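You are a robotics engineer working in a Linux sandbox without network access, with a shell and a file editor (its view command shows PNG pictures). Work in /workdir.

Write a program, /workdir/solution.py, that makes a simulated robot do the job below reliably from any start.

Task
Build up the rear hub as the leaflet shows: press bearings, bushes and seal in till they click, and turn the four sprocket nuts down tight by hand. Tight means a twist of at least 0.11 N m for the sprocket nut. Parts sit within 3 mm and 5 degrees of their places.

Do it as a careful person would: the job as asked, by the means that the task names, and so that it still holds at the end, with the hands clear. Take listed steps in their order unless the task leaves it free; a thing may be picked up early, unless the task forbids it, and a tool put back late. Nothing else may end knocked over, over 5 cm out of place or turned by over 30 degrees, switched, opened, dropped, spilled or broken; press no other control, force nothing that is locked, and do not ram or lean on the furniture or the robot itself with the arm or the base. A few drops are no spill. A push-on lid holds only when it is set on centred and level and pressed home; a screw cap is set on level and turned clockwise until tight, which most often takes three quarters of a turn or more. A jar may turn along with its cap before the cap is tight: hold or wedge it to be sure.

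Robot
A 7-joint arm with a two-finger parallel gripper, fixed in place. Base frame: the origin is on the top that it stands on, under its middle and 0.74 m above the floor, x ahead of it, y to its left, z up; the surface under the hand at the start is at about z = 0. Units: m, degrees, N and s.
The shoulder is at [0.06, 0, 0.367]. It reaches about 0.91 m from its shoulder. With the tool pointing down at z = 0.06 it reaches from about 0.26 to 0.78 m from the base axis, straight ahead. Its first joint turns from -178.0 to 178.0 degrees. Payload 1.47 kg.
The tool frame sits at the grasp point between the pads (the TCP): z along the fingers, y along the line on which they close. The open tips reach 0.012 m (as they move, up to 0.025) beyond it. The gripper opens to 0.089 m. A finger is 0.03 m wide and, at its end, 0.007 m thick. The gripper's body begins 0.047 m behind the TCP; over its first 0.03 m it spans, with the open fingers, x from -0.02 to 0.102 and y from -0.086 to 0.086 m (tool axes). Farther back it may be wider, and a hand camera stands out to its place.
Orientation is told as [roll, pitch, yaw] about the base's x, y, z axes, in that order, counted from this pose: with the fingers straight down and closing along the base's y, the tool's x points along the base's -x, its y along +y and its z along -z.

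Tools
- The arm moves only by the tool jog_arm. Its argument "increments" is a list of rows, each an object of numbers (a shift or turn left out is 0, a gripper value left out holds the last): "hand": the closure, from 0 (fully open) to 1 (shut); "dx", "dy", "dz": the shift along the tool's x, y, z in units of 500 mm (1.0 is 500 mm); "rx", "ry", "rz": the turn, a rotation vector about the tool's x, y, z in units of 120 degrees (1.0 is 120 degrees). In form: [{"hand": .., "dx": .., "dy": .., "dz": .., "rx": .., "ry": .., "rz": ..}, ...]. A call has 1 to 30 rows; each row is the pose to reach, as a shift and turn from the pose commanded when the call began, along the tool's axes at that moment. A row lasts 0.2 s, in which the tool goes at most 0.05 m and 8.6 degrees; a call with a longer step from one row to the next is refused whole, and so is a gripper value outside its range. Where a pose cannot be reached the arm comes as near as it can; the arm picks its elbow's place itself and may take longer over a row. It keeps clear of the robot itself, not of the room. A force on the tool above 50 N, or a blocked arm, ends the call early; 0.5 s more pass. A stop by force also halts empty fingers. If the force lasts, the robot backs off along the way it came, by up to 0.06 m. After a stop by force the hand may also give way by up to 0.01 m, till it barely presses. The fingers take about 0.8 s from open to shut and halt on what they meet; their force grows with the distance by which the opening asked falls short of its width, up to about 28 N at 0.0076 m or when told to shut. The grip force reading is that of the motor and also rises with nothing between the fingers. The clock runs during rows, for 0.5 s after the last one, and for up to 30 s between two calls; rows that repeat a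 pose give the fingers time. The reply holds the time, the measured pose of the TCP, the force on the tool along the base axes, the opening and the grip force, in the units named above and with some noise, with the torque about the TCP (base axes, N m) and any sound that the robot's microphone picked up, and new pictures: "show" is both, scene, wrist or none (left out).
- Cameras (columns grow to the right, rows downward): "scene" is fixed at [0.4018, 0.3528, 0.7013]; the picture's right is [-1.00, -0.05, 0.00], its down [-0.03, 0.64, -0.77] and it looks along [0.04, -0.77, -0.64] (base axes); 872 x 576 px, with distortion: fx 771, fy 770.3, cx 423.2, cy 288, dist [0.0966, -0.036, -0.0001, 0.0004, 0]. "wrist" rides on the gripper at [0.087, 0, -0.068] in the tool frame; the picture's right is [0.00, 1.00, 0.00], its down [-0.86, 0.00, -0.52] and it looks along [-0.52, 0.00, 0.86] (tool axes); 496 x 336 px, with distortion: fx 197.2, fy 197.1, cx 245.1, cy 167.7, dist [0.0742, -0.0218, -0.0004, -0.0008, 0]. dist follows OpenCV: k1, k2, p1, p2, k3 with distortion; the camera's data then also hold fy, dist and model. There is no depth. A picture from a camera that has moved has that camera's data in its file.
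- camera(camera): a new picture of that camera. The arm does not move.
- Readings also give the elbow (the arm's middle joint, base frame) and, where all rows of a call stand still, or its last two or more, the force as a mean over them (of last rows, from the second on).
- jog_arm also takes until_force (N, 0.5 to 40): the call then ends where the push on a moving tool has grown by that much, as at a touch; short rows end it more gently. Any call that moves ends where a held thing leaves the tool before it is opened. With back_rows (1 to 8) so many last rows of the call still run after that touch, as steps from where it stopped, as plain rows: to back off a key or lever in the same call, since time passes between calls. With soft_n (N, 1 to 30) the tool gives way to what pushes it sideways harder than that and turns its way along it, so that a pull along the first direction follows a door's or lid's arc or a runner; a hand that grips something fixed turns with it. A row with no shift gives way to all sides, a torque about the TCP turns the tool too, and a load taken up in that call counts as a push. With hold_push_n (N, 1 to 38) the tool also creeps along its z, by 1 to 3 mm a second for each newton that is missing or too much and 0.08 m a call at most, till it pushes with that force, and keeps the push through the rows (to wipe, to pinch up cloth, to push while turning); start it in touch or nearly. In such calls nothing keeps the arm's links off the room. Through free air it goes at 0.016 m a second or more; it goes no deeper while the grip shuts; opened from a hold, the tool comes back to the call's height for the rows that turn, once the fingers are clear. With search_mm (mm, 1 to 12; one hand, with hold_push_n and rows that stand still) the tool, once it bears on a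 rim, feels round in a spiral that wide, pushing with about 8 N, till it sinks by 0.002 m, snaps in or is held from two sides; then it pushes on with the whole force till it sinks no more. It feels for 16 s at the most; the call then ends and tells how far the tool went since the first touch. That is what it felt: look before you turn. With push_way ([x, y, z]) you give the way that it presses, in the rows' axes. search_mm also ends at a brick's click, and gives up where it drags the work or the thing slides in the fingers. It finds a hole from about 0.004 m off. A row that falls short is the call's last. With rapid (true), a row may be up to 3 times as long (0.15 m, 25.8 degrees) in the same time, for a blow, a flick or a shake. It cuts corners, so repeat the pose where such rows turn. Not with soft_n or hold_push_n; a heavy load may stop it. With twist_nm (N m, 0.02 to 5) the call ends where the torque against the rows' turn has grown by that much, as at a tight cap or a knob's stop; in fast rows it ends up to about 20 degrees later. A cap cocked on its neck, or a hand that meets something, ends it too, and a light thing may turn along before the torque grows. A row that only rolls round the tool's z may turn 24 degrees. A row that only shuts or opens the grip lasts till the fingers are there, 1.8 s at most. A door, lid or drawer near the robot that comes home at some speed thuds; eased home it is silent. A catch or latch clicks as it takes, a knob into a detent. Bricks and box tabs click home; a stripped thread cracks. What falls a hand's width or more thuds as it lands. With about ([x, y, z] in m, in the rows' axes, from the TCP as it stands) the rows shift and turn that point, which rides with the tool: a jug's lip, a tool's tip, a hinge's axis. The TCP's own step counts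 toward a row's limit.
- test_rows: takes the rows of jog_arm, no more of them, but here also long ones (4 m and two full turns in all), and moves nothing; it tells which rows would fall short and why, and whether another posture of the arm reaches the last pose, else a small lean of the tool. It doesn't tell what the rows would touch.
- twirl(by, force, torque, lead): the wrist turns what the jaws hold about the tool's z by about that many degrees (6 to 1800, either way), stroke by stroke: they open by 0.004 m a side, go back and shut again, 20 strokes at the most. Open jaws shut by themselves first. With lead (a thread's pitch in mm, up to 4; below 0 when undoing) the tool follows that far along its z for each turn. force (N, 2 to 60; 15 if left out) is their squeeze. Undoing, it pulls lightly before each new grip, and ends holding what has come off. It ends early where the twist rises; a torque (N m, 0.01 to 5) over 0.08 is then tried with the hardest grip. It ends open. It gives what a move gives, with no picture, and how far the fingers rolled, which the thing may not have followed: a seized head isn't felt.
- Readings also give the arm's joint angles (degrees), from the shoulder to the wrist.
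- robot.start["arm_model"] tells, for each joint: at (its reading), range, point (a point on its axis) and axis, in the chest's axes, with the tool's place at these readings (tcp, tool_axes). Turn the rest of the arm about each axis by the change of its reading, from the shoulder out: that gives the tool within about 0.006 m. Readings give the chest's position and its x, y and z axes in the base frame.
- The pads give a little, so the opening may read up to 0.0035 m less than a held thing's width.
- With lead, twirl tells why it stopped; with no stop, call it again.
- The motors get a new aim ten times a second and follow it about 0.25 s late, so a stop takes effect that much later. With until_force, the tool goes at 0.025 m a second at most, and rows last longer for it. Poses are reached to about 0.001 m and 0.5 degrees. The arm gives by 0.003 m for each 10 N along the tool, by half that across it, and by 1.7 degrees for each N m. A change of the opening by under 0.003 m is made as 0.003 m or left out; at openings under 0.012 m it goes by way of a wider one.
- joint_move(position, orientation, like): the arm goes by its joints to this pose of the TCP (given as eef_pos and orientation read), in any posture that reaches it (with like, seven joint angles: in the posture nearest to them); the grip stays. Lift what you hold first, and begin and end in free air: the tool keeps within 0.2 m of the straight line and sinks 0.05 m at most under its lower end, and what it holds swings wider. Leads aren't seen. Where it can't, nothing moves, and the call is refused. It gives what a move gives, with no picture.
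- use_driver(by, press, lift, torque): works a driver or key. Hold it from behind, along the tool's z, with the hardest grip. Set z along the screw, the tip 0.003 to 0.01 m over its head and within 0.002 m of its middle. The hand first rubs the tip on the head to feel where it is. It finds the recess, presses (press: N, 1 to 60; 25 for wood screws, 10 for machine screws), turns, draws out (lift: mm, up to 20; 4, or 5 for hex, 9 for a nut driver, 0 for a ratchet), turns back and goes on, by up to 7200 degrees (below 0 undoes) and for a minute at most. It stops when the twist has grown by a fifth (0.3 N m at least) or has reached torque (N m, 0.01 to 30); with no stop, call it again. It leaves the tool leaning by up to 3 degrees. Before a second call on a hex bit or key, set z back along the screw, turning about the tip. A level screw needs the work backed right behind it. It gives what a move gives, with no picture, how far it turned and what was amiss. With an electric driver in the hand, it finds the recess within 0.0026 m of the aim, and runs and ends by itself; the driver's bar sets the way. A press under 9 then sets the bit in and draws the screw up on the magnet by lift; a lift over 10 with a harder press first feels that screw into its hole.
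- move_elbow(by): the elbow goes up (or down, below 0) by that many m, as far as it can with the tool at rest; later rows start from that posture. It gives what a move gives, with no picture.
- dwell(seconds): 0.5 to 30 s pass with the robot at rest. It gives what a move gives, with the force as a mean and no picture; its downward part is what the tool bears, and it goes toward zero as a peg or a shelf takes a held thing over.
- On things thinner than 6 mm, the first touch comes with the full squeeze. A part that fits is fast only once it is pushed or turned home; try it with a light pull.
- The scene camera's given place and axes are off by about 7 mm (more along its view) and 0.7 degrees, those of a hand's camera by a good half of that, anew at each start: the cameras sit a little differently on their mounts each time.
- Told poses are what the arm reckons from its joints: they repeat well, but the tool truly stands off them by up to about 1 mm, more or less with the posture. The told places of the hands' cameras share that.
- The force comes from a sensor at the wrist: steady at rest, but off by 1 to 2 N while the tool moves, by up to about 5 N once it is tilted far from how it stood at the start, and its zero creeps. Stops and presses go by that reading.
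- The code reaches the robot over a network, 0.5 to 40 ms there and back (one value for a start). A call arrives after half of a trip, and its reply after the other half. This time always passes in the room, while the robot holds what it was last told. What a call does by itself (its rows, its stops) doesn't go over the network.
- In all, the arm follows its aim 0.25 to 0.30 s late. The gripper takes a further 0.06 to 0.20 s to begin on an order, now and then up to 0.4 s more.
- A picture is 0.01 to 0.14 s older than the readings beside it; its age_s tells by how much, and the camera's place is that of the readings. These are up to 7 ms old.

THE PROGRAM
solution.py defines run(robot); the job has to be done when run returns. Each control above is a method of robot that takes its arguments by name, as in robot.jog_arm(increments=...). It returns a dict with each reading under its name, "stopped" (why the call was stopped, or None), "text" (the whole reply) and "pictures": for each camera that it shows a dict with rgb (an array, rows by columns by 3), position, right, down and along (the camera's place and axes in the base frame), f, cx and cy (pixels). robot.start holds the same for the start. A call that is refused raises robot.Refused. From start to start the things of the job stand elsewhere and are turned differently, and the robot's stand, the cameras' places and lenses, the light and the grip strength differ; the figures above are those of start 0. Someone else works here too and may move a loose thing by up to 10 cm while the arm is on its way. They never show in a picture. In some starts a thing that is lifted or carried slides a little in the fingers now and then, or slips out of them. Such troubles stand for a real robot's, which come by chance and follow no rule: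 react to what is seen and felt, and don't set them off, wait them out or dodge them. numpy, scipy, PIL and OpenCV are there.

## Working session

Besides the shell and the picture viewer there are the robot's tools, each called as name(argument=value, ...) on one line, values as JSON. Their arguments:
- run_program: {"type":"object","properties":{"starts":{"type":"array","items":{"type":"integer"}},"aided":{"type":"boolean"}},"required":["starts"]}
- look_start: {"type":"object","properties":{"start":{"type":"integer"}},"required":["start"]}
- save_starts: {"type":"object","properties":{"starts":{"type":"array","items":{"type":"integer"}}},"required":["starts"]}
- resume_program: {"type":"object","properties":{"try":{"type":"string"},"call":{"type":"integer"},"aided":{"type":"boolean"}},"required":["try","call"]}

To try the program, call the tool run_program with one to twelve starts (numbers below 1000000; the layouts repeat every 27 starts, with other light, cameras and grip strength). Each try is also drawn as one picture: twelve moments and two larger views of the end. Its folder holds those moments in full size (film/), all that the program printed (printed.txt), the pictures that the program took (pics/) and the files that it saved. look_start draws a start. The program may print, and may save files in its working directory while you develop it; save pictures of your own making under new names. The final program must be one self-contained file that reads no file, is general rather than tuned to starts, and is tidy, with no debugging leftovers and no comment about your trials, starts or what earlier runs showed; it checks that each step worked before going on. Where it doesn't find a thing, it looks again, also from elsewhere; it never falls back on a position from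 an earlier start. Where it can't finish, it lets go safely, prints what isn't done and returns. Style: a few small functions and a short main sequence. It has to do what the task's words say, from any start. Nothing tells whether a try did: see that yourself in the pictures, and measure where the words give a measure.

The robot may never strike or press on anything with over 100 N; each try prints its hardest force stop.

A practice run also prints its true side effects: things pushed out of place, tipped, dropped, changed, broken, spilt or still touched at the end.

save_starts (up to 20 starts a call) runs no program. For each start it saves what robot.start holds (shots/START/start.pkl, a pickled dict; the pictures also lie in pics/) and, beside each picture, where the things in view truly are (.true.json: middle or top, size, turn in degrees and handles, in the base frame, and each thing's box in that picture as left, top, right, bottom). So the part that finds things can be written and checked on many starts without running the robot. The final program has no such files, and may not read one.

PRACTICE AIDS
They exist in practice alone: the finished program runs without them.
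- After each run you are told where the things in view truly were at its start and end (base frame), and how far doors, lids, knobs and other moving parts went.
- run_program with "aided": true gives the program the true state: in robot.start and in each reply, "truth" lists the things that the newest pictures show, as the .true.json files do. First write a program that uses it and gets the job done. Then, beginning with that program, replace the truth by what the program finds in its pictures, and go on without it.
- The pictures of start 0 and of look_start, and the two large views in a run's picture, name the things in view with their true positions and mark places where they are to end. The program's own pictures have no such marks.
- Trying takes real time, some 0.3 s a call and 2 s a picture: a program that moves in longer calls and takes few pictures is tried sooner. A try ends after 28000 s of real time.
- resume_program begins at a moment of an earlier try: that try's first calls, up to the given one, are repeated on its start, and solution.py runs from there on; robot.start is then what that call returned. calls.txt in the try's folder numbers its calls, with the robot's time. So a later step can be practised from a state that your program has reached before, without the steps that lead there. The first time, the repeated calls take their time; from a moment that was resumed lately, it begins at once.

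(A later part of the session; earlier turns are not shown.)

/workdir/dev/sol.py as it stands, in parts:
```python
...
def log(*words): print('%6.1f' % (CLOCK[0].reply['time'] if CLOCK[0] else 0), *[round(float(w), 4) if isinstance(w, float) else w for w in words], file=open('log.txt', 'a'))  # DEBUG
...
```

```bash
cd /workdir; cat > dev/lg.sh <<'E'
#!/bin/bash
# lg.sh run from to : compact log
awk -v a=${2:-0} -v b=${3:-99999} '$1>=a && $1<=b' /workdir/runs/$1/log.txt | sed -E 's/force: \[[^]]*\] \| //; s/ +/ /g; s/\[ /[/g; s/ \]/]/g; s/it sank and bears again, or is held from two sides/sank/; s/stop [0-9]+: force/F/; s/\| heard:.*//' | cut -c1-${W:-210}
E
chmod +x dev/lg.sh; dev/lg.sh 016_start1 33
```

```text
 40.7 refit 1 spacer tube [0.3516 -0.5814 0.025] tilt 0 to 0 score 1.48 [-0.4085 0.0097 0.] [true r tube off [0.6 -0.4 0.] tilt 0 yaw 83.0]
 40.7 centred [true r tube off [0.6 -0.6 0.] tilt 0 yaw 83.0]
 45.7 closed spacer tube short 0.0005 w 0.022 28.2 [-0.4, -0.3, 0.4]
 50.1 confirm hub 0.7098 [0.2072 -0.0864 -0.0063] yaw 45.4841 [true ar hub off [0.8 -0.5 -56.] tilt 0 yaw -45.0]
 54.7 lowered spacer tube bottom -2.5599 force: [0.2, 0.1, -0.3]
 66.4 searched sunk 36.8599 [-2.7041 0.2057] went: [-0.0026, 0.0004, 0.0002] | stop 2: sank
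 68.6 == 1 orange bearing call 37
 68.6 grasp [0. 0. 0.0214] facing -0.0 tilt 0.0 0.053 None
 74.3 refit 1 orange bearing [0.4092 -0.4667 0.024] tilt 0 to 0 score 0.38 [0. 0. 0.] [true earing off [0.2 -0.7 0.] tilt 0 yaw -45.0]
 74.3 centred [true earing off [0.6 -0.9 0.] tilt 0 yaw -45.0]
 79.7 closed orange bearing short 0.0003 w 0.0399 28.0 [0.0, 0.1, 0.4]
 83.6 confirm hub 0.7547 [-0.0084 -0.1993 0.1222] yaw 45.6063 [true ar hub off [0.8 -0.7 -56.] tilt 0 yaw -45.0]
 88.8 lowered orange bearing bottom -2.1785 F
 93.1 searched sunk 2.2785 [-0.8957 -0.595] went: [-0.0006, -0.0006, 0.0] | stop 2: sank
 100.4 touch off 2.2249 F
 102.9 HEARD snap
 102.9 press 34 0.094 heard: snap | F
 103.8 == 2 drive bush call 58
 103.8 grasp [0. 0. 0.0249] facing 0.0 tilt 0.0 0.0376 None
 109.4 refit 1 drive bush [0.3408 -0.4621 0.028] tilt 0 to 0 score 1.43 [0. 0.5 0.] [true e bush off [0.8 -0.1 -0.] tilt 0 yaw -6.0]
 109.4 centred [true e bush off [0.8 -0.3 -0.] tilt 0 yaw -6.0]
 114.2 closed drive bush short 0.0006 w 0.0247 28.1 [0.2, 0.0, 0.3]
 118.1 confirm hub 0.7465 [0.1916 0.1133 -0.0917] yaw 45.5147 [true ar hub off [1. -0.6 -56.] tilt 0 yaw -45.0]
 122.9 lowered drive bush bottom -2.7235 force: [0.0, -0.1, -0.1]
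 129.2 searched sunk 8.9235 [-0.801 -0.7066] went: [-0.0009, -0.0003, 0.0001] | stop 2: sank
 136.2 touch off 2.1249 F
 138.7 HEARD snap
 138.7 press 34 0.0959 heard: snap | F
 139.5 == 3 drive bush call 79
 139.5 grasp [0. 0. 0.0249] facing 0.0 tilt 0.0 0.0376 None
 144.0 refit 1 drive bush [0.3962 -0.5433 0.028] tilt 0 to 0 score 1.41 [0.75 0. 0.] [true e bush off [1.2 -0.3 -0.] tilt 0 yaw -130.0]
 144.0 centred [true e bush off [1. -0.3 -0.] tilt 0 yaw -130.0]
 148.8 closed drive bush short 0.0004 w 0.0236 27.4 [-0.5, -0.1, 0.3]
 153.2 confirm hub 0.7721 [-0.1649 -0.0279 -0.0474] yaw 45.4673 [true ar hub off [0.8 -0.6 -56.] tilt 0 yaw -45.0]
 158.2 lowered drive bush bottom -2.8235 force: [-0.3, 0.0, 0.0]
 175.6 searched sunk 8.5235 [-2.1239 0.9702] went: [-0.0019, 0.0014, 0.0003] | stop 2: sank
 182.5 touch off 2.3249 F
 185.0 HEARD snap
 185.0 press 34 0.0959 heard: snap | F
 185.7 == 4 drive bush call 98
 185.7 grasp [0. 0. 0.0249] facing -0.0 tilt 0.0 0.0376 None
 190.6 refit 1 drive bush [0.4257 -0.5783 0.028] tilt 0 to 0 score 1.42 [0. -0.5 0.] [true e bush off [0.7 -0.3 -0.] tilt 0 yaw -45.0]
 190.6 centred [true e bush off [0.7 -0.3 -0.] tilt 0 yaw -45.0]
 195.4 closed drive bush short 0.0005 w 0.0247 27.5 [-0.2, 0.1, 0.1]
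 199.0 confirm hub 0.7707 [-0.382 0.7448 -0.5364] yaw 44.9308 [true ar hub off [0.4 0.1 -56.] tilt 0 yaw -45.0]
 204.0 lowered drive bush bottom -2.4917 force: [-0.3, 0.2, 0.5]
 207.3 searched sunk 8.8917 [-0.4885 0.6747] went: [-0.0005, 0.0006, -0.0061] | stop 2: sank
 214.2 touch off 2.1249 F
 216.6 HEARD snap
 216.6 press 34 0.0962 heard: snap | F
 217.4 == 5 drive bush call 116
 217.4 grasp [-0.006 0. 0.0204] facing 0.0 tilt 40.0 0.0376 35
 227.1 refit 1 drive bush [0.5092 -0.7024 0.01] tilt 0 to 0 score 1.01 [0. -0.25 0.] [true e bush off [1.2 -0.4 0.] tilt 0 yaw -169.0]
 227.1 centred [true e bush off [1. -0.4 0.] tilt 0 yaw -169.0]
 232.1 closed drive bush short 0.0006 w 0.0239 27.8 [-0.9, 0.0, 2.2]
 240.0 stood down [0.3776 -0.4702 0.018] short -0.0008 w 0.0239
 242.7 grasp [0. 0. 0.0249] facing 0.0 tilt 0.0 0.0376 None
 247.6 refit 1 drive bush [0.3784 -0.4702 0.028] tilt 0 to 0 score 1.43 [0.75 0. 0.] [true e bush off [1.4 -0.2 -0.] tilt 0 yaw -165.0]
 247.6 centred [true e bush off [1.4 -0.4 -0.] tilt 0 yaw -165.0]
 252.5 closed drive bush short 0.0006 w 0.0236 27.5 [-0.2, -0.1, 0.2]
 257.0 confirm hub 0.7571 [0.004 -0.1197 -0.1264] yaw 44.8044 [true ar hub off [0.4 0. -56.] tilt 0 yaw -45.0]
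 262.8 lowered drive bush bottom -2.4235 force: [-0.2, 0.3, 0.3]
 268.8 searched sunk 8.8235 [-0.8442 0.4413] went: [-0.001, 0.0005, 0.0] | stop 2: sank
 275.7 touch off 2.1249 F
 278.4 HEARD snap
 278.4 press 34 0.0959 heard: snap | F
 279.1 == 6 carrier call 150
 281.7 confirm hub 0.7893 [0.1394 0.1254 0.2077] yaw 45.0121 [true ar hub off [0.6 0.1 -56.] tilt 0 yaw -45.0]
 284.9 confirm carrier 0.7421 [0.5073 -0.3426 -0.0406] yaw 315.4959 [true arrier off [1.2 -0.2 -43.] tilt 0 yaw -45.0]
 289.3 closed carrier short 0.0006 w 0.0581 28.2 [-1.2, -0.9, 0.5]
 290.7 stopped stopped in row 5: the held thing left the tool; the commanded pose is now the measured one
 290.7 lost load 0.0437 1.9 [0.5653 -0.445 0.12] 6, 1.9, 55.6, 2.4]
 290.7 AGAIN the part slipped out of the fingers
 294.3 confirm hub 0.7905 [0.247 -0.1694 -0.0079] yaw 45.0042 [true ar hub off [0.8 -0. -56.] tilt 0 yaw -45.0]
 297.6 confirm carrier 0.7492 [0.4776 1.0865 0.0023] yaw 315.4982 [true arrier off [0.7 -0.1 -43.] tilt 0 yaw -45.0]
 302.4 closed carrier short 0.0007 w 0.0581 27.8 [0.8, 0.6, 0.6]
 310.0 mounted carrier [-0.6534 0.2995 -0.2] F
 312.4 == 7 blue bearing call 173
 323.6 blue bearing [0.4631 -0.5193 0.025] tilt 0 to 0 score 0.47
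 323.6 dust seal [0.5913 -0.5677 0.0194] tilt 45 to -42 score 0.59
 323.6 axle collar [0.2195 -0.4598 0.014] tilt 90 to 48 score 1.02
 323.6 sprocket nut [0.1211 -0.2695 0.0235] tilt 0 to 0 score 1.10
 323.6 sprocket nut [0.1294 -0.2241 0.0235] tilt 0 to 0 score 0.98
 323.6 sprocket nut [0.1341 -0.3349 0.0235] tilt 0 to 0 score 0.80
 323.6 grasp [0. 0. 0.02] facing 0.0 tilt 0.0 0.06 None
 332.1 refit 1 blue bearing [0.4628 -0.519 0.025] tilt 0 to 0 score 0.40 [-0.25 0.25 0.] [true earing off [0.8 -0. -0.] tilt 0 yaw -45.0]
 332.1 centred [true earing off [1. -0.6 -0.] tilt 0 yaw -45.0]
 337.6 closed blue bearing short 0.0007 w 0.0467 27.4 [-0.4, 0.1, 0.3]
 339.4 stopped stopped in row 5: the held thing left the tool; the commanded pose is now the measured one
 339.4 lost load 0.0224 2.2 [0.4633 -0.5191 0.095] 3, 0.5, 51.1, -0.2]
 339.4 AGAIN the part slipped out of the fingers
 349.4 blue bearing [0.4653 -0.518 0.025] tilt 0 to 0 score 0.47
 349.4 dust seal [0.591 -0.5675 0.0197] tilt 46 to -47 score 0.60
 349.4 axle collar [0.2198 -0.46 0.014] tilt 90 to 48 score 0.99
 349.4 sprocket nut [0.1216 -0.2695 0.0235] tilt 0 to 0 score 1.11
 349.4 sprocket nut [0.1297 -0.2243 0.0235] tilt 0 to 0 score 0.94
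 349.4 sprocket nut [0.1337 -0.3352 0.0235] tilt 0 to 0 score 1.00
 349.4 sprocket nut [0.2323 -0.3835 0.0272] tilt 90 to 82 score 0.27
 349.4 grasp [0. 0. 0.02] facing 0.0 tilt 0.0 0.06 None
 358.0 refit 1 blue bearing [0.4653 -0.5185 0.025] tilt 0 to 0 score 0.41 [0. -0.5 0.] [true earing off [0.3 -0.5 -0.] tilt 0 yaw -48.0]
 358.0 centred [true earing off [0.7 -0.7 -0.] tilt 0 yaw -48.0]
 363.3 closed blue bearing short 0.0007 w 0.0464 27.4 [-0.1, 0.2, 0.6]
 367.9 confirm hub 0.8166 [-0.4857 -0.3104 -0.0094] yaw 44.9947 [true ar hub off [0.3 -0.3 -56.] tilt 0 yaw -45.0]
 373.4 lowered blue bearing bottom -3.0085 force: [-0.1, 0.1, -0.9]
 377.8 searched sunk 3.8085 [-0.4451 -0.7512] went: [-0.0006, -0.0005, 0.0] | stop 2: sank
 387.4 touch off 2.2249 F
 389.8 HEARD snap
 389.8 press 34 0.1131 heard: snap | F
 390.6 == 8 dust seal call 224
 395.1 refit 2 dust seal [0.5919 -0.5674 0.019] tilt 43 to -42 score 0.60 [0.9103 0.1559 -0.7307] [true t seal off [0.9 -0.4 1.] tilt 43 yaw 120.0]
 395.1 grasp [-0.012 0. 0.0185] facing 5.3447 tilt 20.0 0.06 55
 400.7 refit 1 dust seal [0.5917 -0.5671 0.0173] tilt 37 to -45 score 0.67 [-0.2814 0.2719 -1.6152] [true t seal off [0.7 -0.1 -0.7] tilt 43 yaw 120.0]
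 400.7 refit 3 dust seal [0.5919 -0.5673 0.0179] tilt 39 to -47 score 0.61 [0.25 -0.25 0.5604] [true t seal off [0.9 -0.3 -0.1] tilt 43 yaw 120.0]
 406.2 closed dust seal short 0.0007 w 0.0426 4.6 [-0.4, 0.4, 1.5]
 415.4 stood down [0.3776 -0.4702 0.018] short 0.0002 w 0.0426
 417.9 grasp [0. 0. 0.022] facing 0.0 tilt 0.0 0.06 None
 425.4 refit 1 dust seal [0.3776 -0.4702 0.022] tilt 0 to 0 score 0.64 [0. 0. 0.] [true t seal off [1.6 -1.2 0.] tilt 0 yaw 156.0]
 425.4 centred [true t seal off [1.6 -1.2 0.] tilt 0 yaw 156.0]
 430.0 closed dust seal short 0.0008 w 0.0414 4.6 [-0.1, 0.1, 1.5]
 434.7 confirm hub 0.8153 [0.1564 -0.1019 0.0039] yaw 44.9986 [true ar hub off [0.5 -0.5 -56.] tilt 0 yaw -45.0]
 442.0 lowered dust seal bottom -2.4619 F
 459.2 searched sunk 2.8619 [-0.9015 -0.3493] went: [-0.0008, 0.0, -0.0002]
 466.8 touch off 2.5166 F
 469.2 HEARD snap
 469.2 press 34 0.1215 heard: snap | F
 470.0 == 9 sprocket call 261
 472.4 confirm hub 0.7209 [0.3614 0.1615 -0.2545] yaw 44.7441 [true ar hub off [0.9 -0.3 -56.] tilt 0 yaw -45.0]
 473.5 AGAIN there is no clear way for the arm
 475.4 confirm hub 0.7217 [-0.1375 0.0446 0.0221] yaw 44.7663 [true ar hub off [0.7 -0.2 -56.] tilt 0 yaw -45.0]
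 476.5 AGAIN there is no clear way for the arm
 478.4 confirm hub 0.7214 [0.0075 -0.0018 -0.0448] yaw 44.7214 [true ar hub off [0.7 -0.2 -56.] tilt 0 yaw -45.0]
 479.4 AGAIN there is no clear way for the arm
 481.3 confirm hub 0.7294 [-0.0275 0.0054 0.0122] yaw 44.7337 [true ar hub off [0.7 -0.2 -56.] tilt 0 yaw -45.0]
 482.4 AGAIN there is no clear way for the arm
 484.3 confirm hub 0.7173 [0.0462 -0.0038 0.0132] yaw 44.7468 [true ar hub off [0.8 -0.2 -56.] tilt 0 yaw -45.0]
 485.3 AGAIN there is no clear way for the arm
 487.2 confirm hub 0.7178 [-0.0233 0.0039 -0.0111] yaw 44.7358 [true ar hub off [0.7 -0.2 -56.] tilt 0 yaw -45.0]
 488.3 AGAIN there is no clear way for the arm
 490.2 confirm hub 0.7186 [0.0168 0.0061 0.0275] yaw 44.7633 [true ar hub off [0.7 -0.2 -56.] tilt 0 yaw -45.0]
 491.3 AGAIN there is no clear way for the arm
```

```bash
cd /workdir; wc -l src/*.py; cat dev/build.sh dev/lg.sh
```

```text
   52 src/00_head.py
   23 src/05_debug.py
   96 src/10_geometry.py
  191 src/20_view.py
  286 src/25_parts.py
   31 src/28_hand.py
   89 src/30_bench.py
  187 src/35_arm.py
  123 src/40_plan.py
  130 src/45_eyes.py
  264 src/50_skills.py
   45 src/60_main.py
 1517 total
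#!/bin/bash
# usage: build.sh ['extra python lines']  -> dev/sol.py (plain) and solution.py (with extras)
cat /workdir/src/[0-9]*.py > /workdir/dev/sol.py
if [ $# -gt 0 ]; then (cat /workdir/dev/sol.py; echo; echo "$1") > /workdir/solution.py; fi
#!/bin/bash
# lg.sh run from to : compact log
awk -v a=${2:-0} -v b=${3:-99999} '$1>=a && $1<=b' /workdir/runs/$1/log.txt | sed -E 's/force: \[[^]]*\] \| //; s/ +/ /g; s/\[ /[/g; s/ \]/]/g; s/it sank and bears again, or is held from two sides/sank/; s/stop [0-9]+: force/F/; s/\| heard:.*//' | cut -c1-${W:-210}
```

```bash
cd /workdir; cat src/00_head.py src/05_debug.py src/10_geometry.py src/20_view.py
```

```text
"""Builds up the rear hub in the order of the leaflet.

The scene camera finds the parts board; the wrist camera, calibrated on the
hub, finds every part just before it is taken. Parts that lie, lean or stand
out of upright reach are first stood on a free spot of the board. Lengths are
in metres, angles in degrees, places in the base frame.
"""
from collections import namedtuple
from contextlib import suppress
from functools import partial
from itertools import product

import cv2
import numpy as np
from scipy.ndimage import map_coordinates
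from scipy.optimize import least_squares
from scipy.spatial.transform import Rotation

X, Y, Z = np.eye(3)
MM = 0.001

BOARD_HALF = np.array([0.3198, 0.1598])
BOARD_TOP = 0.018

# A small part is a ring: its sizes, its look, the radii of the edges on its face, and the depth of a good grip.
Kind = namedtuple('Kind', 'name radius bore height look edges hold')
TUBE = Kind('spacer tube', 0.011, 0.0087, 0.050, 'black', (0.0087, 0.011), 0.012)
ORANGE = Kind('orange bearing', 0.020, 0.0086, 0.012, 'orange', (0.0086, 0.0112, 0.0173), 0.0085)
BUSH = Kind('drive bush', 0.0123, 0.0073, 0.020, 'black', (0.0053, 0.0073, 0.0123), 0.010)
BLUE = Kind('blue bearing', 0.0235, 0.010, 0.014, 'blue', (0.010, 0.0127, 0.0203), 0.010)
SEAL = Kind('dust seal', 0.0235, 0.014, 0.008, 'brown', (0.0137, 0.0235), 0.005)
NUT = Kind('sprocket nut', 0.0092, 0.0051, 0.011, 'steel', (0.0051,), 0.0055)
COLLAR = Kind('axle collar', 0.014, 0.0086, 0.024, 'steel', (0.0086, 0.014), 0.010)
KINDS = TUBE, ORANGE, BUSH, BLUE, SEAL, NUT, COLLAR

POCKET_CIRCLE = 0.043
STUD_CIRCLE = 0.052
CARRIER_RISE = 0.061      # from the board to its place on the hub
HUB_TOP, BOSS_TOP, STUD_TOP = 0.093, 0.120, 0.128
BUSH_TOP, BLUE_TOP, SPROCKET_TOP, COLLAR_TOP = 0.095, 0.112, 0.115, 0.136
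FRONT_ROW, BACK_ROW = -0.13, 0.06
GOOD_MATCH = 0.45


class Trouble(Exception):
    """A step that cannot be finished."""


class Lost(Trouble):
    """A thing is not where it was, or has left the fingers: worth another try."""


np.set_printoptions(precision=4, suppress=True, linewidth=200)  # DEBUG
CLOCK = [None]  # DEBUG
def log(*words): print('%6.1f' % (CLOCK[0].reply['time'] if CLOCK[0] else 0), *[round(float(w), 4) if isinstance(w, float) else w for w in words], file=open('log.txt', 'a'))  # DEBUG
def brief(part): return part and '%s %s tilt %.0f to %.0f score %.2f' % (part.kind.name, part.centre, np.degrees(np.arccos(min(1, abs(part.axis[2])))), bearing(part.axis), part.score)  # DEBUG
def said(reply): return ' | '.join(l.replace('stopped in row', 'stop').replace('the force on the tool changed by as much as was asked', 'force').replace('the tool went since the first touch', 'went').split('; the commanded')[0][:200] for l in reply['text'].split('\n') if not l.startswith(('joints allow', 'stops so far', 'mean force')) and l.split(':')[0] not in ('moment', 'time', 'eef_pos', 'orientation', 'width', 'finger_force', 'joint angles', 'elbow', 'chest position', 'chest axes'))  # DEBUG
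import pickle  # DEBUG
QUICK, FIRST, RESUME, TRIAL = False, 0, None, None  # DEBUG
class Counted:  # DEBUG
    def __init__(s, r): s.r, s.n, s.start, s.Refused = r, 0, r.start, r.Refused  # DEBUG
    def __getattr__(s, name): s.n += 1; return getattr(s.r, name)  # DEBUG
def checkpoint(eyes, index, name): log('==', index, name, 'call', eyes.arm.robot.n); pickle.dump((eyes.mount, eyes.bench.board.pose, [(p.name, p.frame.pose, p.outline, p.bulk) for p in eyes.bench.pieces], [(KINDS.index(p.kind), *p[1:]) for p in eyes.bench.parts]), open('state%d.pkl' % index, 'wb'))  # DEBUG
def resumed(eyes):  # DEBUG
    if not RESUME: return False  # DEBUG
    b = eyes.bench; eyes.mount, board, pieces, parts = pickle.load(open('/workdir/runs/%s/state%d.pkl' % (RESUME, FIRST), 'rb')); b.lay_out(Frame(*board)); b.pieces = []  # DEBUG
    for name, pose, outline, bulk in pieces: p = getattr(b, name); p.frame, p.outline, p.bulk = Frame(*pose), outline, bulk; b.pieces.append(p)  # DEBUG
    b.parts = [Part(KINDS[p[0]], *p[1:]) for p in parts]; return True  # DEBUG
TRUTH = [[]]  # DEBUG
def true_near(point, name=''):  # DEBUG
    T = [t for t in TRUTH[0] if name in t['name']]  # DEBUG
    if not T or point is None: return ''  # DEBUG
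    t = min(T, key=lambda t: np.linalg.norm(np.array(t['centre']) - point)); return '[true %s off %s tilt %s yaw %s]' % (t['name'][-6:], ((point - np.array(t['centre'])) * 1e3).round(1), t['tilt'], t['yaw'])  # DEBUG
SHOTS = [0]  # DEBUG
def keep(pic, arm): SHOTS[0] += 1; pickle.dump(dict(pic, p=arm.pose.p, R=arm.pose.R, width=arm.width, time=arm.reply['time'], truth=TRUTH[0], load=arm.load), open('shots.pkl', 'ab'))  # DEBUG
# ---------------------------------------------------------------- geometry

def unit(v):
    return v / np.linalg.norm(v, axis=-1, keepdims=True)


def turn(axis, angle):
    return Rotation.from_rotvec(np.multiply(axis, angle), degrees=True).as_matrix()


def heading(angle):
    a = np.radians(angle)
    return np.stack([np.cos(a), np.sin(a), 0 * a], -1)


def bearing(v):
    return np.degrees(np.arctan2(v[1], v[0]))


def wrap(angle, period=360):
    return (angle + period / 2) % period - period / 2


def at_height(p, z):
    return np.array([p[0], p[1], z])


def gap(p, q):
    """Distance on the level."""
    return np.linalg.norm(np.asarray(p)[..., :2] - np.asarray(q)[..., :2], axis=-1)


def grid(*axes):
    return np.stack(np.meshgrid(*axes, indexing='ij'), -1).reshape(-1, len(axes))


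def steps(reach, step):
    return np.arange(-round(reach / step), round(reach / step) + 1) * step


class Frame:
    """A place on the table with a turn about the vertical."""

    def __init__(self, x, y, yaw):
        self.pose, self.origin, self.yaw = np.array([x, y, yaw]), np.array([x, y, 0.0]), yaw
        self.axes = turn(Z, yaw)

    def world(self, local):
        return np.asarray(local) @ self.axes.T + self.origin

    def local(self, world):
        return (np.asarray(world) - self.origin) @ self.axes

    def relate(self, pose):
        return Pose(self.local(pose.p), self.axes.T @ pose.R)

    def carry(self, pose):
        return Pose(self.world(pose.p), self.axes @ pose.R)


def off_board(board, points):
    """Level distance from the board's outline, below 0 over the board."""
    return (np.abs(board.local(points)[..., :2]) - BOARD_HALF).max(-1)


def floor_under(board, points):
    return np.where(off_board(board, points) < 0, BOARD_TOP, 0.0)


# An outline is an array of points on edges, with a second array a little further along them.

def circles(*specs):
    """Level circles, each given as (radius, z) or, four times round, as (radius, z, pitch radius)."""
    rings = []
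    for radius, z, *pitch in specs:
        angles = np.linspace(0, 360, int(12 + 900 * radius), endpoint=False)
        ring = radius * heading(np.stack([angles, angles + 1])) + z * Z
        rings += [ring + pitch[0] * heading(45 + 90 * i) for i in range(4)] if pitch else [ring]
    return np.concatenate(rings, 1)


def board_outline():
    corners = np.c_[BOARD_HALF * [[1, 1], [-1, 1], [-1, -1], [1, -1]], [BOARD_TOP] * 4]
    share = np.linspace(0.02, 0.98, 40)[:, None] + np.array([0, 0.002])[:, None, None]
    return np.concatenate([a + share * (b - a) for a, b in zip(corners, np.roll(corners, -1, 0))], 1)


BOARD_OUTLINE = board_outline()
HUB_OUTLINE = circles((0.0261, 0.093), (0.0212, 0.093), (0.0629, 0.0912), (0.0598, 0.0912),
                      (0.0168, 0.093, POCKET_CIRCLE), (0.0135, 0.093, POCKET_CIRCLE))
CARRIER_OUTLINE = circles((0.064, 0.047), (0.029, 0.057), (0.0239, 0.057), (0.004, 0.067, STUD_CIRCLE))
SPROCKET_OUTLINE = circles((0.0297, 0.038), (0.0053, 0.038, STUD_CIRCLE))
MOUNTED_OUTLINE = CARRIER_OUTLINE + CARRIER_RISE * Z
WHEEL_OUTLINE = circles((0.0295, 0.115), (0.0239, 0.119), (0.004, STUD_TOP, STUD_CIRCLE), (0.0053, 0.115, STUD_CIRCLE))


# ---------------------------------------------------------------- pictures

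def sample(image, pixels, order=1):
    """The picture's values at pixels given as column + i * row; 0 outside it."""
    return map_coordinates(image, [pixels.imag, pixels.real], order=order, prefilter=False)


class View:
    """A picture and the camera that took it."""

    def __init__(self, picture, mount=np.zeros(6)):
        self.rgb = np.asarray(picture['rgb'], np.float32)
        self.lens = np.array([[picture['f'], 0, picture['cx']],
                              [0, picture.get('fy', picture['f']), picture['cy']], [0, 0, 1]])
        self.dist = np.array(picture.get('dist', np.zeros(5)), float)
        axes = np.c_[picture['right'], picture['down'], picture['along']]
        self.told = np.array(picture['position']), Rotation.from_matrix(axes).as_matrix()
        self.remount(mount)
        self.tone = np.sqrt(self.rgb + 4)
        smooth = cv2.GaussianBlur(self.tone, (0, 0), 0.6)
        slope = np.gradient(smooth, axis=1) + 1j * np.gradient(smooth, axis=0)
        self.edges = (slope ** 2).sum(2) / ((np.abs(slope) ** 2).sum(2) + 0.35 ** 2)
        self.shown = np.ones(self.edges.shape)

    def blank(self, mask):
        """Leaves out the pixels that the hand covers."""
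        self.edges[mask] = self.shown[mask] = 0

    def remount(self, mount):
        """Corrects the told place by a shift (mm) and a turn in the camera's axes."""
        place, axes = self.told
        self.place, self.axes = place + axes @ mount[:3] * MM, axes @ turn(mount[3:], 1)

    def project(self, points):
        p = (points - self.place) @ self.axes
        ray = (p[..., 0] + 1j * p[..., 1]) / np.maximum(p[..., 2], 0.01)
        square = np.minimum(ray.real ** 2 + ray.imag ** 2, 3)
        ray = ray * (1 + square * (self.dist[0] + square * self.dist[1]))
        (fx, _, cx), (_, fy, cy) = self.lens[:2]
        return cx + fx * ray.real + 1j * (cy + fy * ray.imag)

    def colours(self, points):
        pixels = self.project(points)
        return np.stack([sample(self.rgb[..., c], pixels) for c in range(3)], -1)

    def edge_match(self, pixels, along):
        """How well the picture's edges run through these pixels in these directions, -1 to 1."""
        return -(sample(self.edges, pixels) * np.conj(along) / (along + 1e-9)).real

    def nearest_edges(self, outline, reach):
        """The strongest edge within reach (pixels) of each point: its pixel, the normal, and if found."""
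        pixels, ahead = self.project(outline)
        normal = 1j * (ahead - pixels) / np.abs(ahead - pixels + 1e-9)
        offsets = steps(reach + 0.75, 0.25)
        across = pixels[:, None] + normal[:, None] * offsets
        profile = np.stack([sample(self.tone[..., c], across, 3) for c in range(3)], -1)
        contrast = np.linalg.norm(profile[:, 4:] - profile[:, :-4], axis=2)
        peak = contrast.argmax(1)
        inner = np.clip(peak, 1, contrast.shape[1] - 2)
        a, b, c = (contrast[np.arange(len(peak)), inner + i] for i in (-1, 0, 1))
        shift = offsets[inner + 2] + 0.125 * (a - c) / (a - 2 * b + c - 1e-9)
        clear = sample(self.shown, across).min(1) > 0.99
        return pixels + shift * normal, normal, (peak == inner) & (b > 0.25) & clear


def outline_match(views, outline, poses):
    """The mean edge match of an outline for each pose (x, y, yaw)."""
    scores = np.zeros(len(poses))
    for yaw in np.unique(poses[:, 2]):
        chosen = np.flatnonzero(poses[:, 2] == yaw)
        for batch in np.array_split(chosen, len(chosen) // 1000 + 1):
            points = (outline @ turn(Z, yaw).T)[:, None] + (poses[batch] * [1, 1, 0])[:, None]
            for view in views:
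                pixels, ahead = view.project(points)
                scores[batch] += view.edge_match(pixels, ahead - pixels).mean(1) / len(views)
    return scores


def edge_errors(views, outline, frames, reach):
    """Finds the edges near each view's own frame; gives their misfit as a function of a common pose."""
    seen = [view.nearest_edges(frame.world(outline), reach) for view, frame in zip(views, frames)]

    def errors(pose):
        points = Frame(*pose).world(outline[0])
        return np.concatenate([((view.project(points) - edge) * np.conj(normal)).real[found]
                               for view, (edge, normal, found) in zip(views, seen)])
    return errors


def best_fit(errors, first, scale):
    """Robust least squares, held lightly to the first guess."""
    x = np.zeros(len(first))
    for loss in ('soft_l1', 'cauchy'):
        x = least_squares(lambda x: np.r_[errors(first + x * scale), 0.02 * x], x,
                          loss=loss, f_scale=0.4, ftol=1e-5).x
    return first + x * scale


def snap(views, outline, frame):
    for reach in (2.5, 1.5, 1.2):
        frame = Frame(*best_fit(edge_errors(views, outline, [frame] * len(views), reach), frame.pose, [MM, MM, 1]))
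    return frame


def find_outline(views, outline, centre, reach, yaws=steps(45, 5)[1:]):
    """Searches round a centre for a thing with fourfold symmetry; gives the match and its frame."""
    spots = grid(steps(reach, 0.002), steps(reach, 0.002), [0]) + at_height(centre, 0)
    round_middle = np.abs(gap(outline[0], Z) - gap(outline[1], Z)) < 1e-9
    spots = spots[np.argsort(-outline_match(views, outline[:, round_middle][:, ::2], spots))[:40]]
    poses = np.concatenate([spots + [0, 0, yaw] for yaw in yaws])
    frame = snap(views, outline, Frame(*poses[outline_match(views, outline, poses).argmax()]))
    seen = np.mean([sample(view.shown, view.project(frame.world(outline[0]))) for view in views])
    return outline_match(views, outline, frame.pose[None])[0] / max(seen, 0.5), frame


def find_hub_roughly(view, centre):
    """Finds the hub before the camera is calibrated; gives the match, its frame and a first mount."""
    trials = []
    for shift in steps(15, 5):
        mount = np.r_[Z * shift, 0, 0, 0]
        view.remount(mount)
        trials.append((*find_outline([view], HUB_OUTLINE, centre, 0.11), mount))
    return max(trials, key=lambda trial: trial[0])


def fit_board(views, board):
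    """Refines the board's frame by its edges in the wrist camera's views."""
    for reach_x, reach_y, step in ((0, 0.04, 0.002), (0.08, 0.002, 0.002), (0.004, 0.004, 0.001)):
        spots = board.world(grid(steps(reach_x, step), steps(reach_y, step), [0]))
        yaws = board.yaw + (steps(3, 0.5) if reach_y > 0.01 else steps(0.25, 0.25))
        poses = np.concatenate([spots + [0, 0, yaw] for yaw in yaws])
        board = Frame(*poses[outline_match(views, BOARD_OUTLINE, poses).argmax()])
    return snap(views, BOARD_OUTLINE, board)


def calibrate(hub_views, board_views, hub, board, mount):
    """Fits the hub's and the board's frames and the wrist camera's mount to all views at once."""
    views = hub_views + board_views

    def errors(x):
        for view in views:
            view.remount(x[6:])
        return np.concatenate([term(pose) for term, pose in zip(terms, (x[:3], x[3:6]))])

    for view in views:
        view.remount(mount)
    hubs = [find_outline([view], HUB_OUTLINE, hub.origin, 0.016, hub.yaw + steps(3, 3))[1] for view in hub_views]
    for stage, reach in enumerate((2, 1.5, 4, 3, 2, 1.2)):
        terms = [edge_errors(hub_views, HUB_OUTLINE, hubs, min(reach, 2))]
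        if stage >= 2:
            board = fit_board(views, board) if stage == 2 else board
            terms.append(edge_errors(views, BOARD_OUTLINE, [board] * len(views), reach))
        x = best_fit(errors, np.r_[hub.pose, board.pose, mount], [MM, MM, 1] * 2 + [1] * 6)
        errors(x)
        hub, board, mount = Frame(*x[:3]), Frame(*x[3:6]), x[6:]
        hubs = [hub] * len(hub_views)
    return hub, board, mount


def tint(rgb):
    """Redness and blueness, which do not change with the amount of light."""
    return np.log((rgb[..., ::2] + 4) / (rgb[..., 1:2] + 4))


def find_board(view):
    """The board in the scene picture, with x toward the carrier and y toward the leaflet."""
    tints = tint(view.rgb).reshape(-1, 2)
    table = np.median(tints[tints[:, 0] < np.percentile(tints[:, 0], 5) + 0.08], 0)

    def wood_and_table(points):
        red, blue = np.moveaxis(tint(view.colours(points)) - table, -1, 0)
        return (red > 0.2) & (np.abs(red - blue - 0.41) < 0.12), np.hypot(red, blue) < 0.12

    cell, axis = 0.005, steps(1.1, 0.005)
    spots = grid(axis, axis, [BOARD_TOP]).reshape(len(axis), len(axis), 3)
    masks = np.float32(wood_and_table(spots))
    size = tuple(int(n) for n in 2 * BOARD_HALF[::-1] // cell // 2 * 2 + 1)
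    fits = []
    for yaw in range(0, 180, 2):
        spin = cv2.getRotationMatrix2D((len(axis) // 2,) * 2, -yaw, 1)
        wood, green = (cv2.warpAffine(mask, spin, mask.shape) for mask in masks)
        score = cv2.blur(wood - green, size) * (cv2.blur(green, (size[0] + 12, size[1] + 12))
                                                - cv2.blur(green, size)).clip(0)
        best = np.unravel_index(score.argmax(), score.shape)
        fits.append((score.max(), *(turn(Z, yaw) @ spots[best])[:2], yaw))
    score, x, y, yaw = max(fits)
    back_row = grid(steps(0.28, 0.01), steps(0.04, 0.01) + 0.06, [0.05])
    either_way = Frame(x, y, yaw), Frame(x, y, yaw + 180)
    return min(either_way, key=lambda b: wood_and_table(b.world(back_row))[0].mean()) if score > 0.04 else None
```

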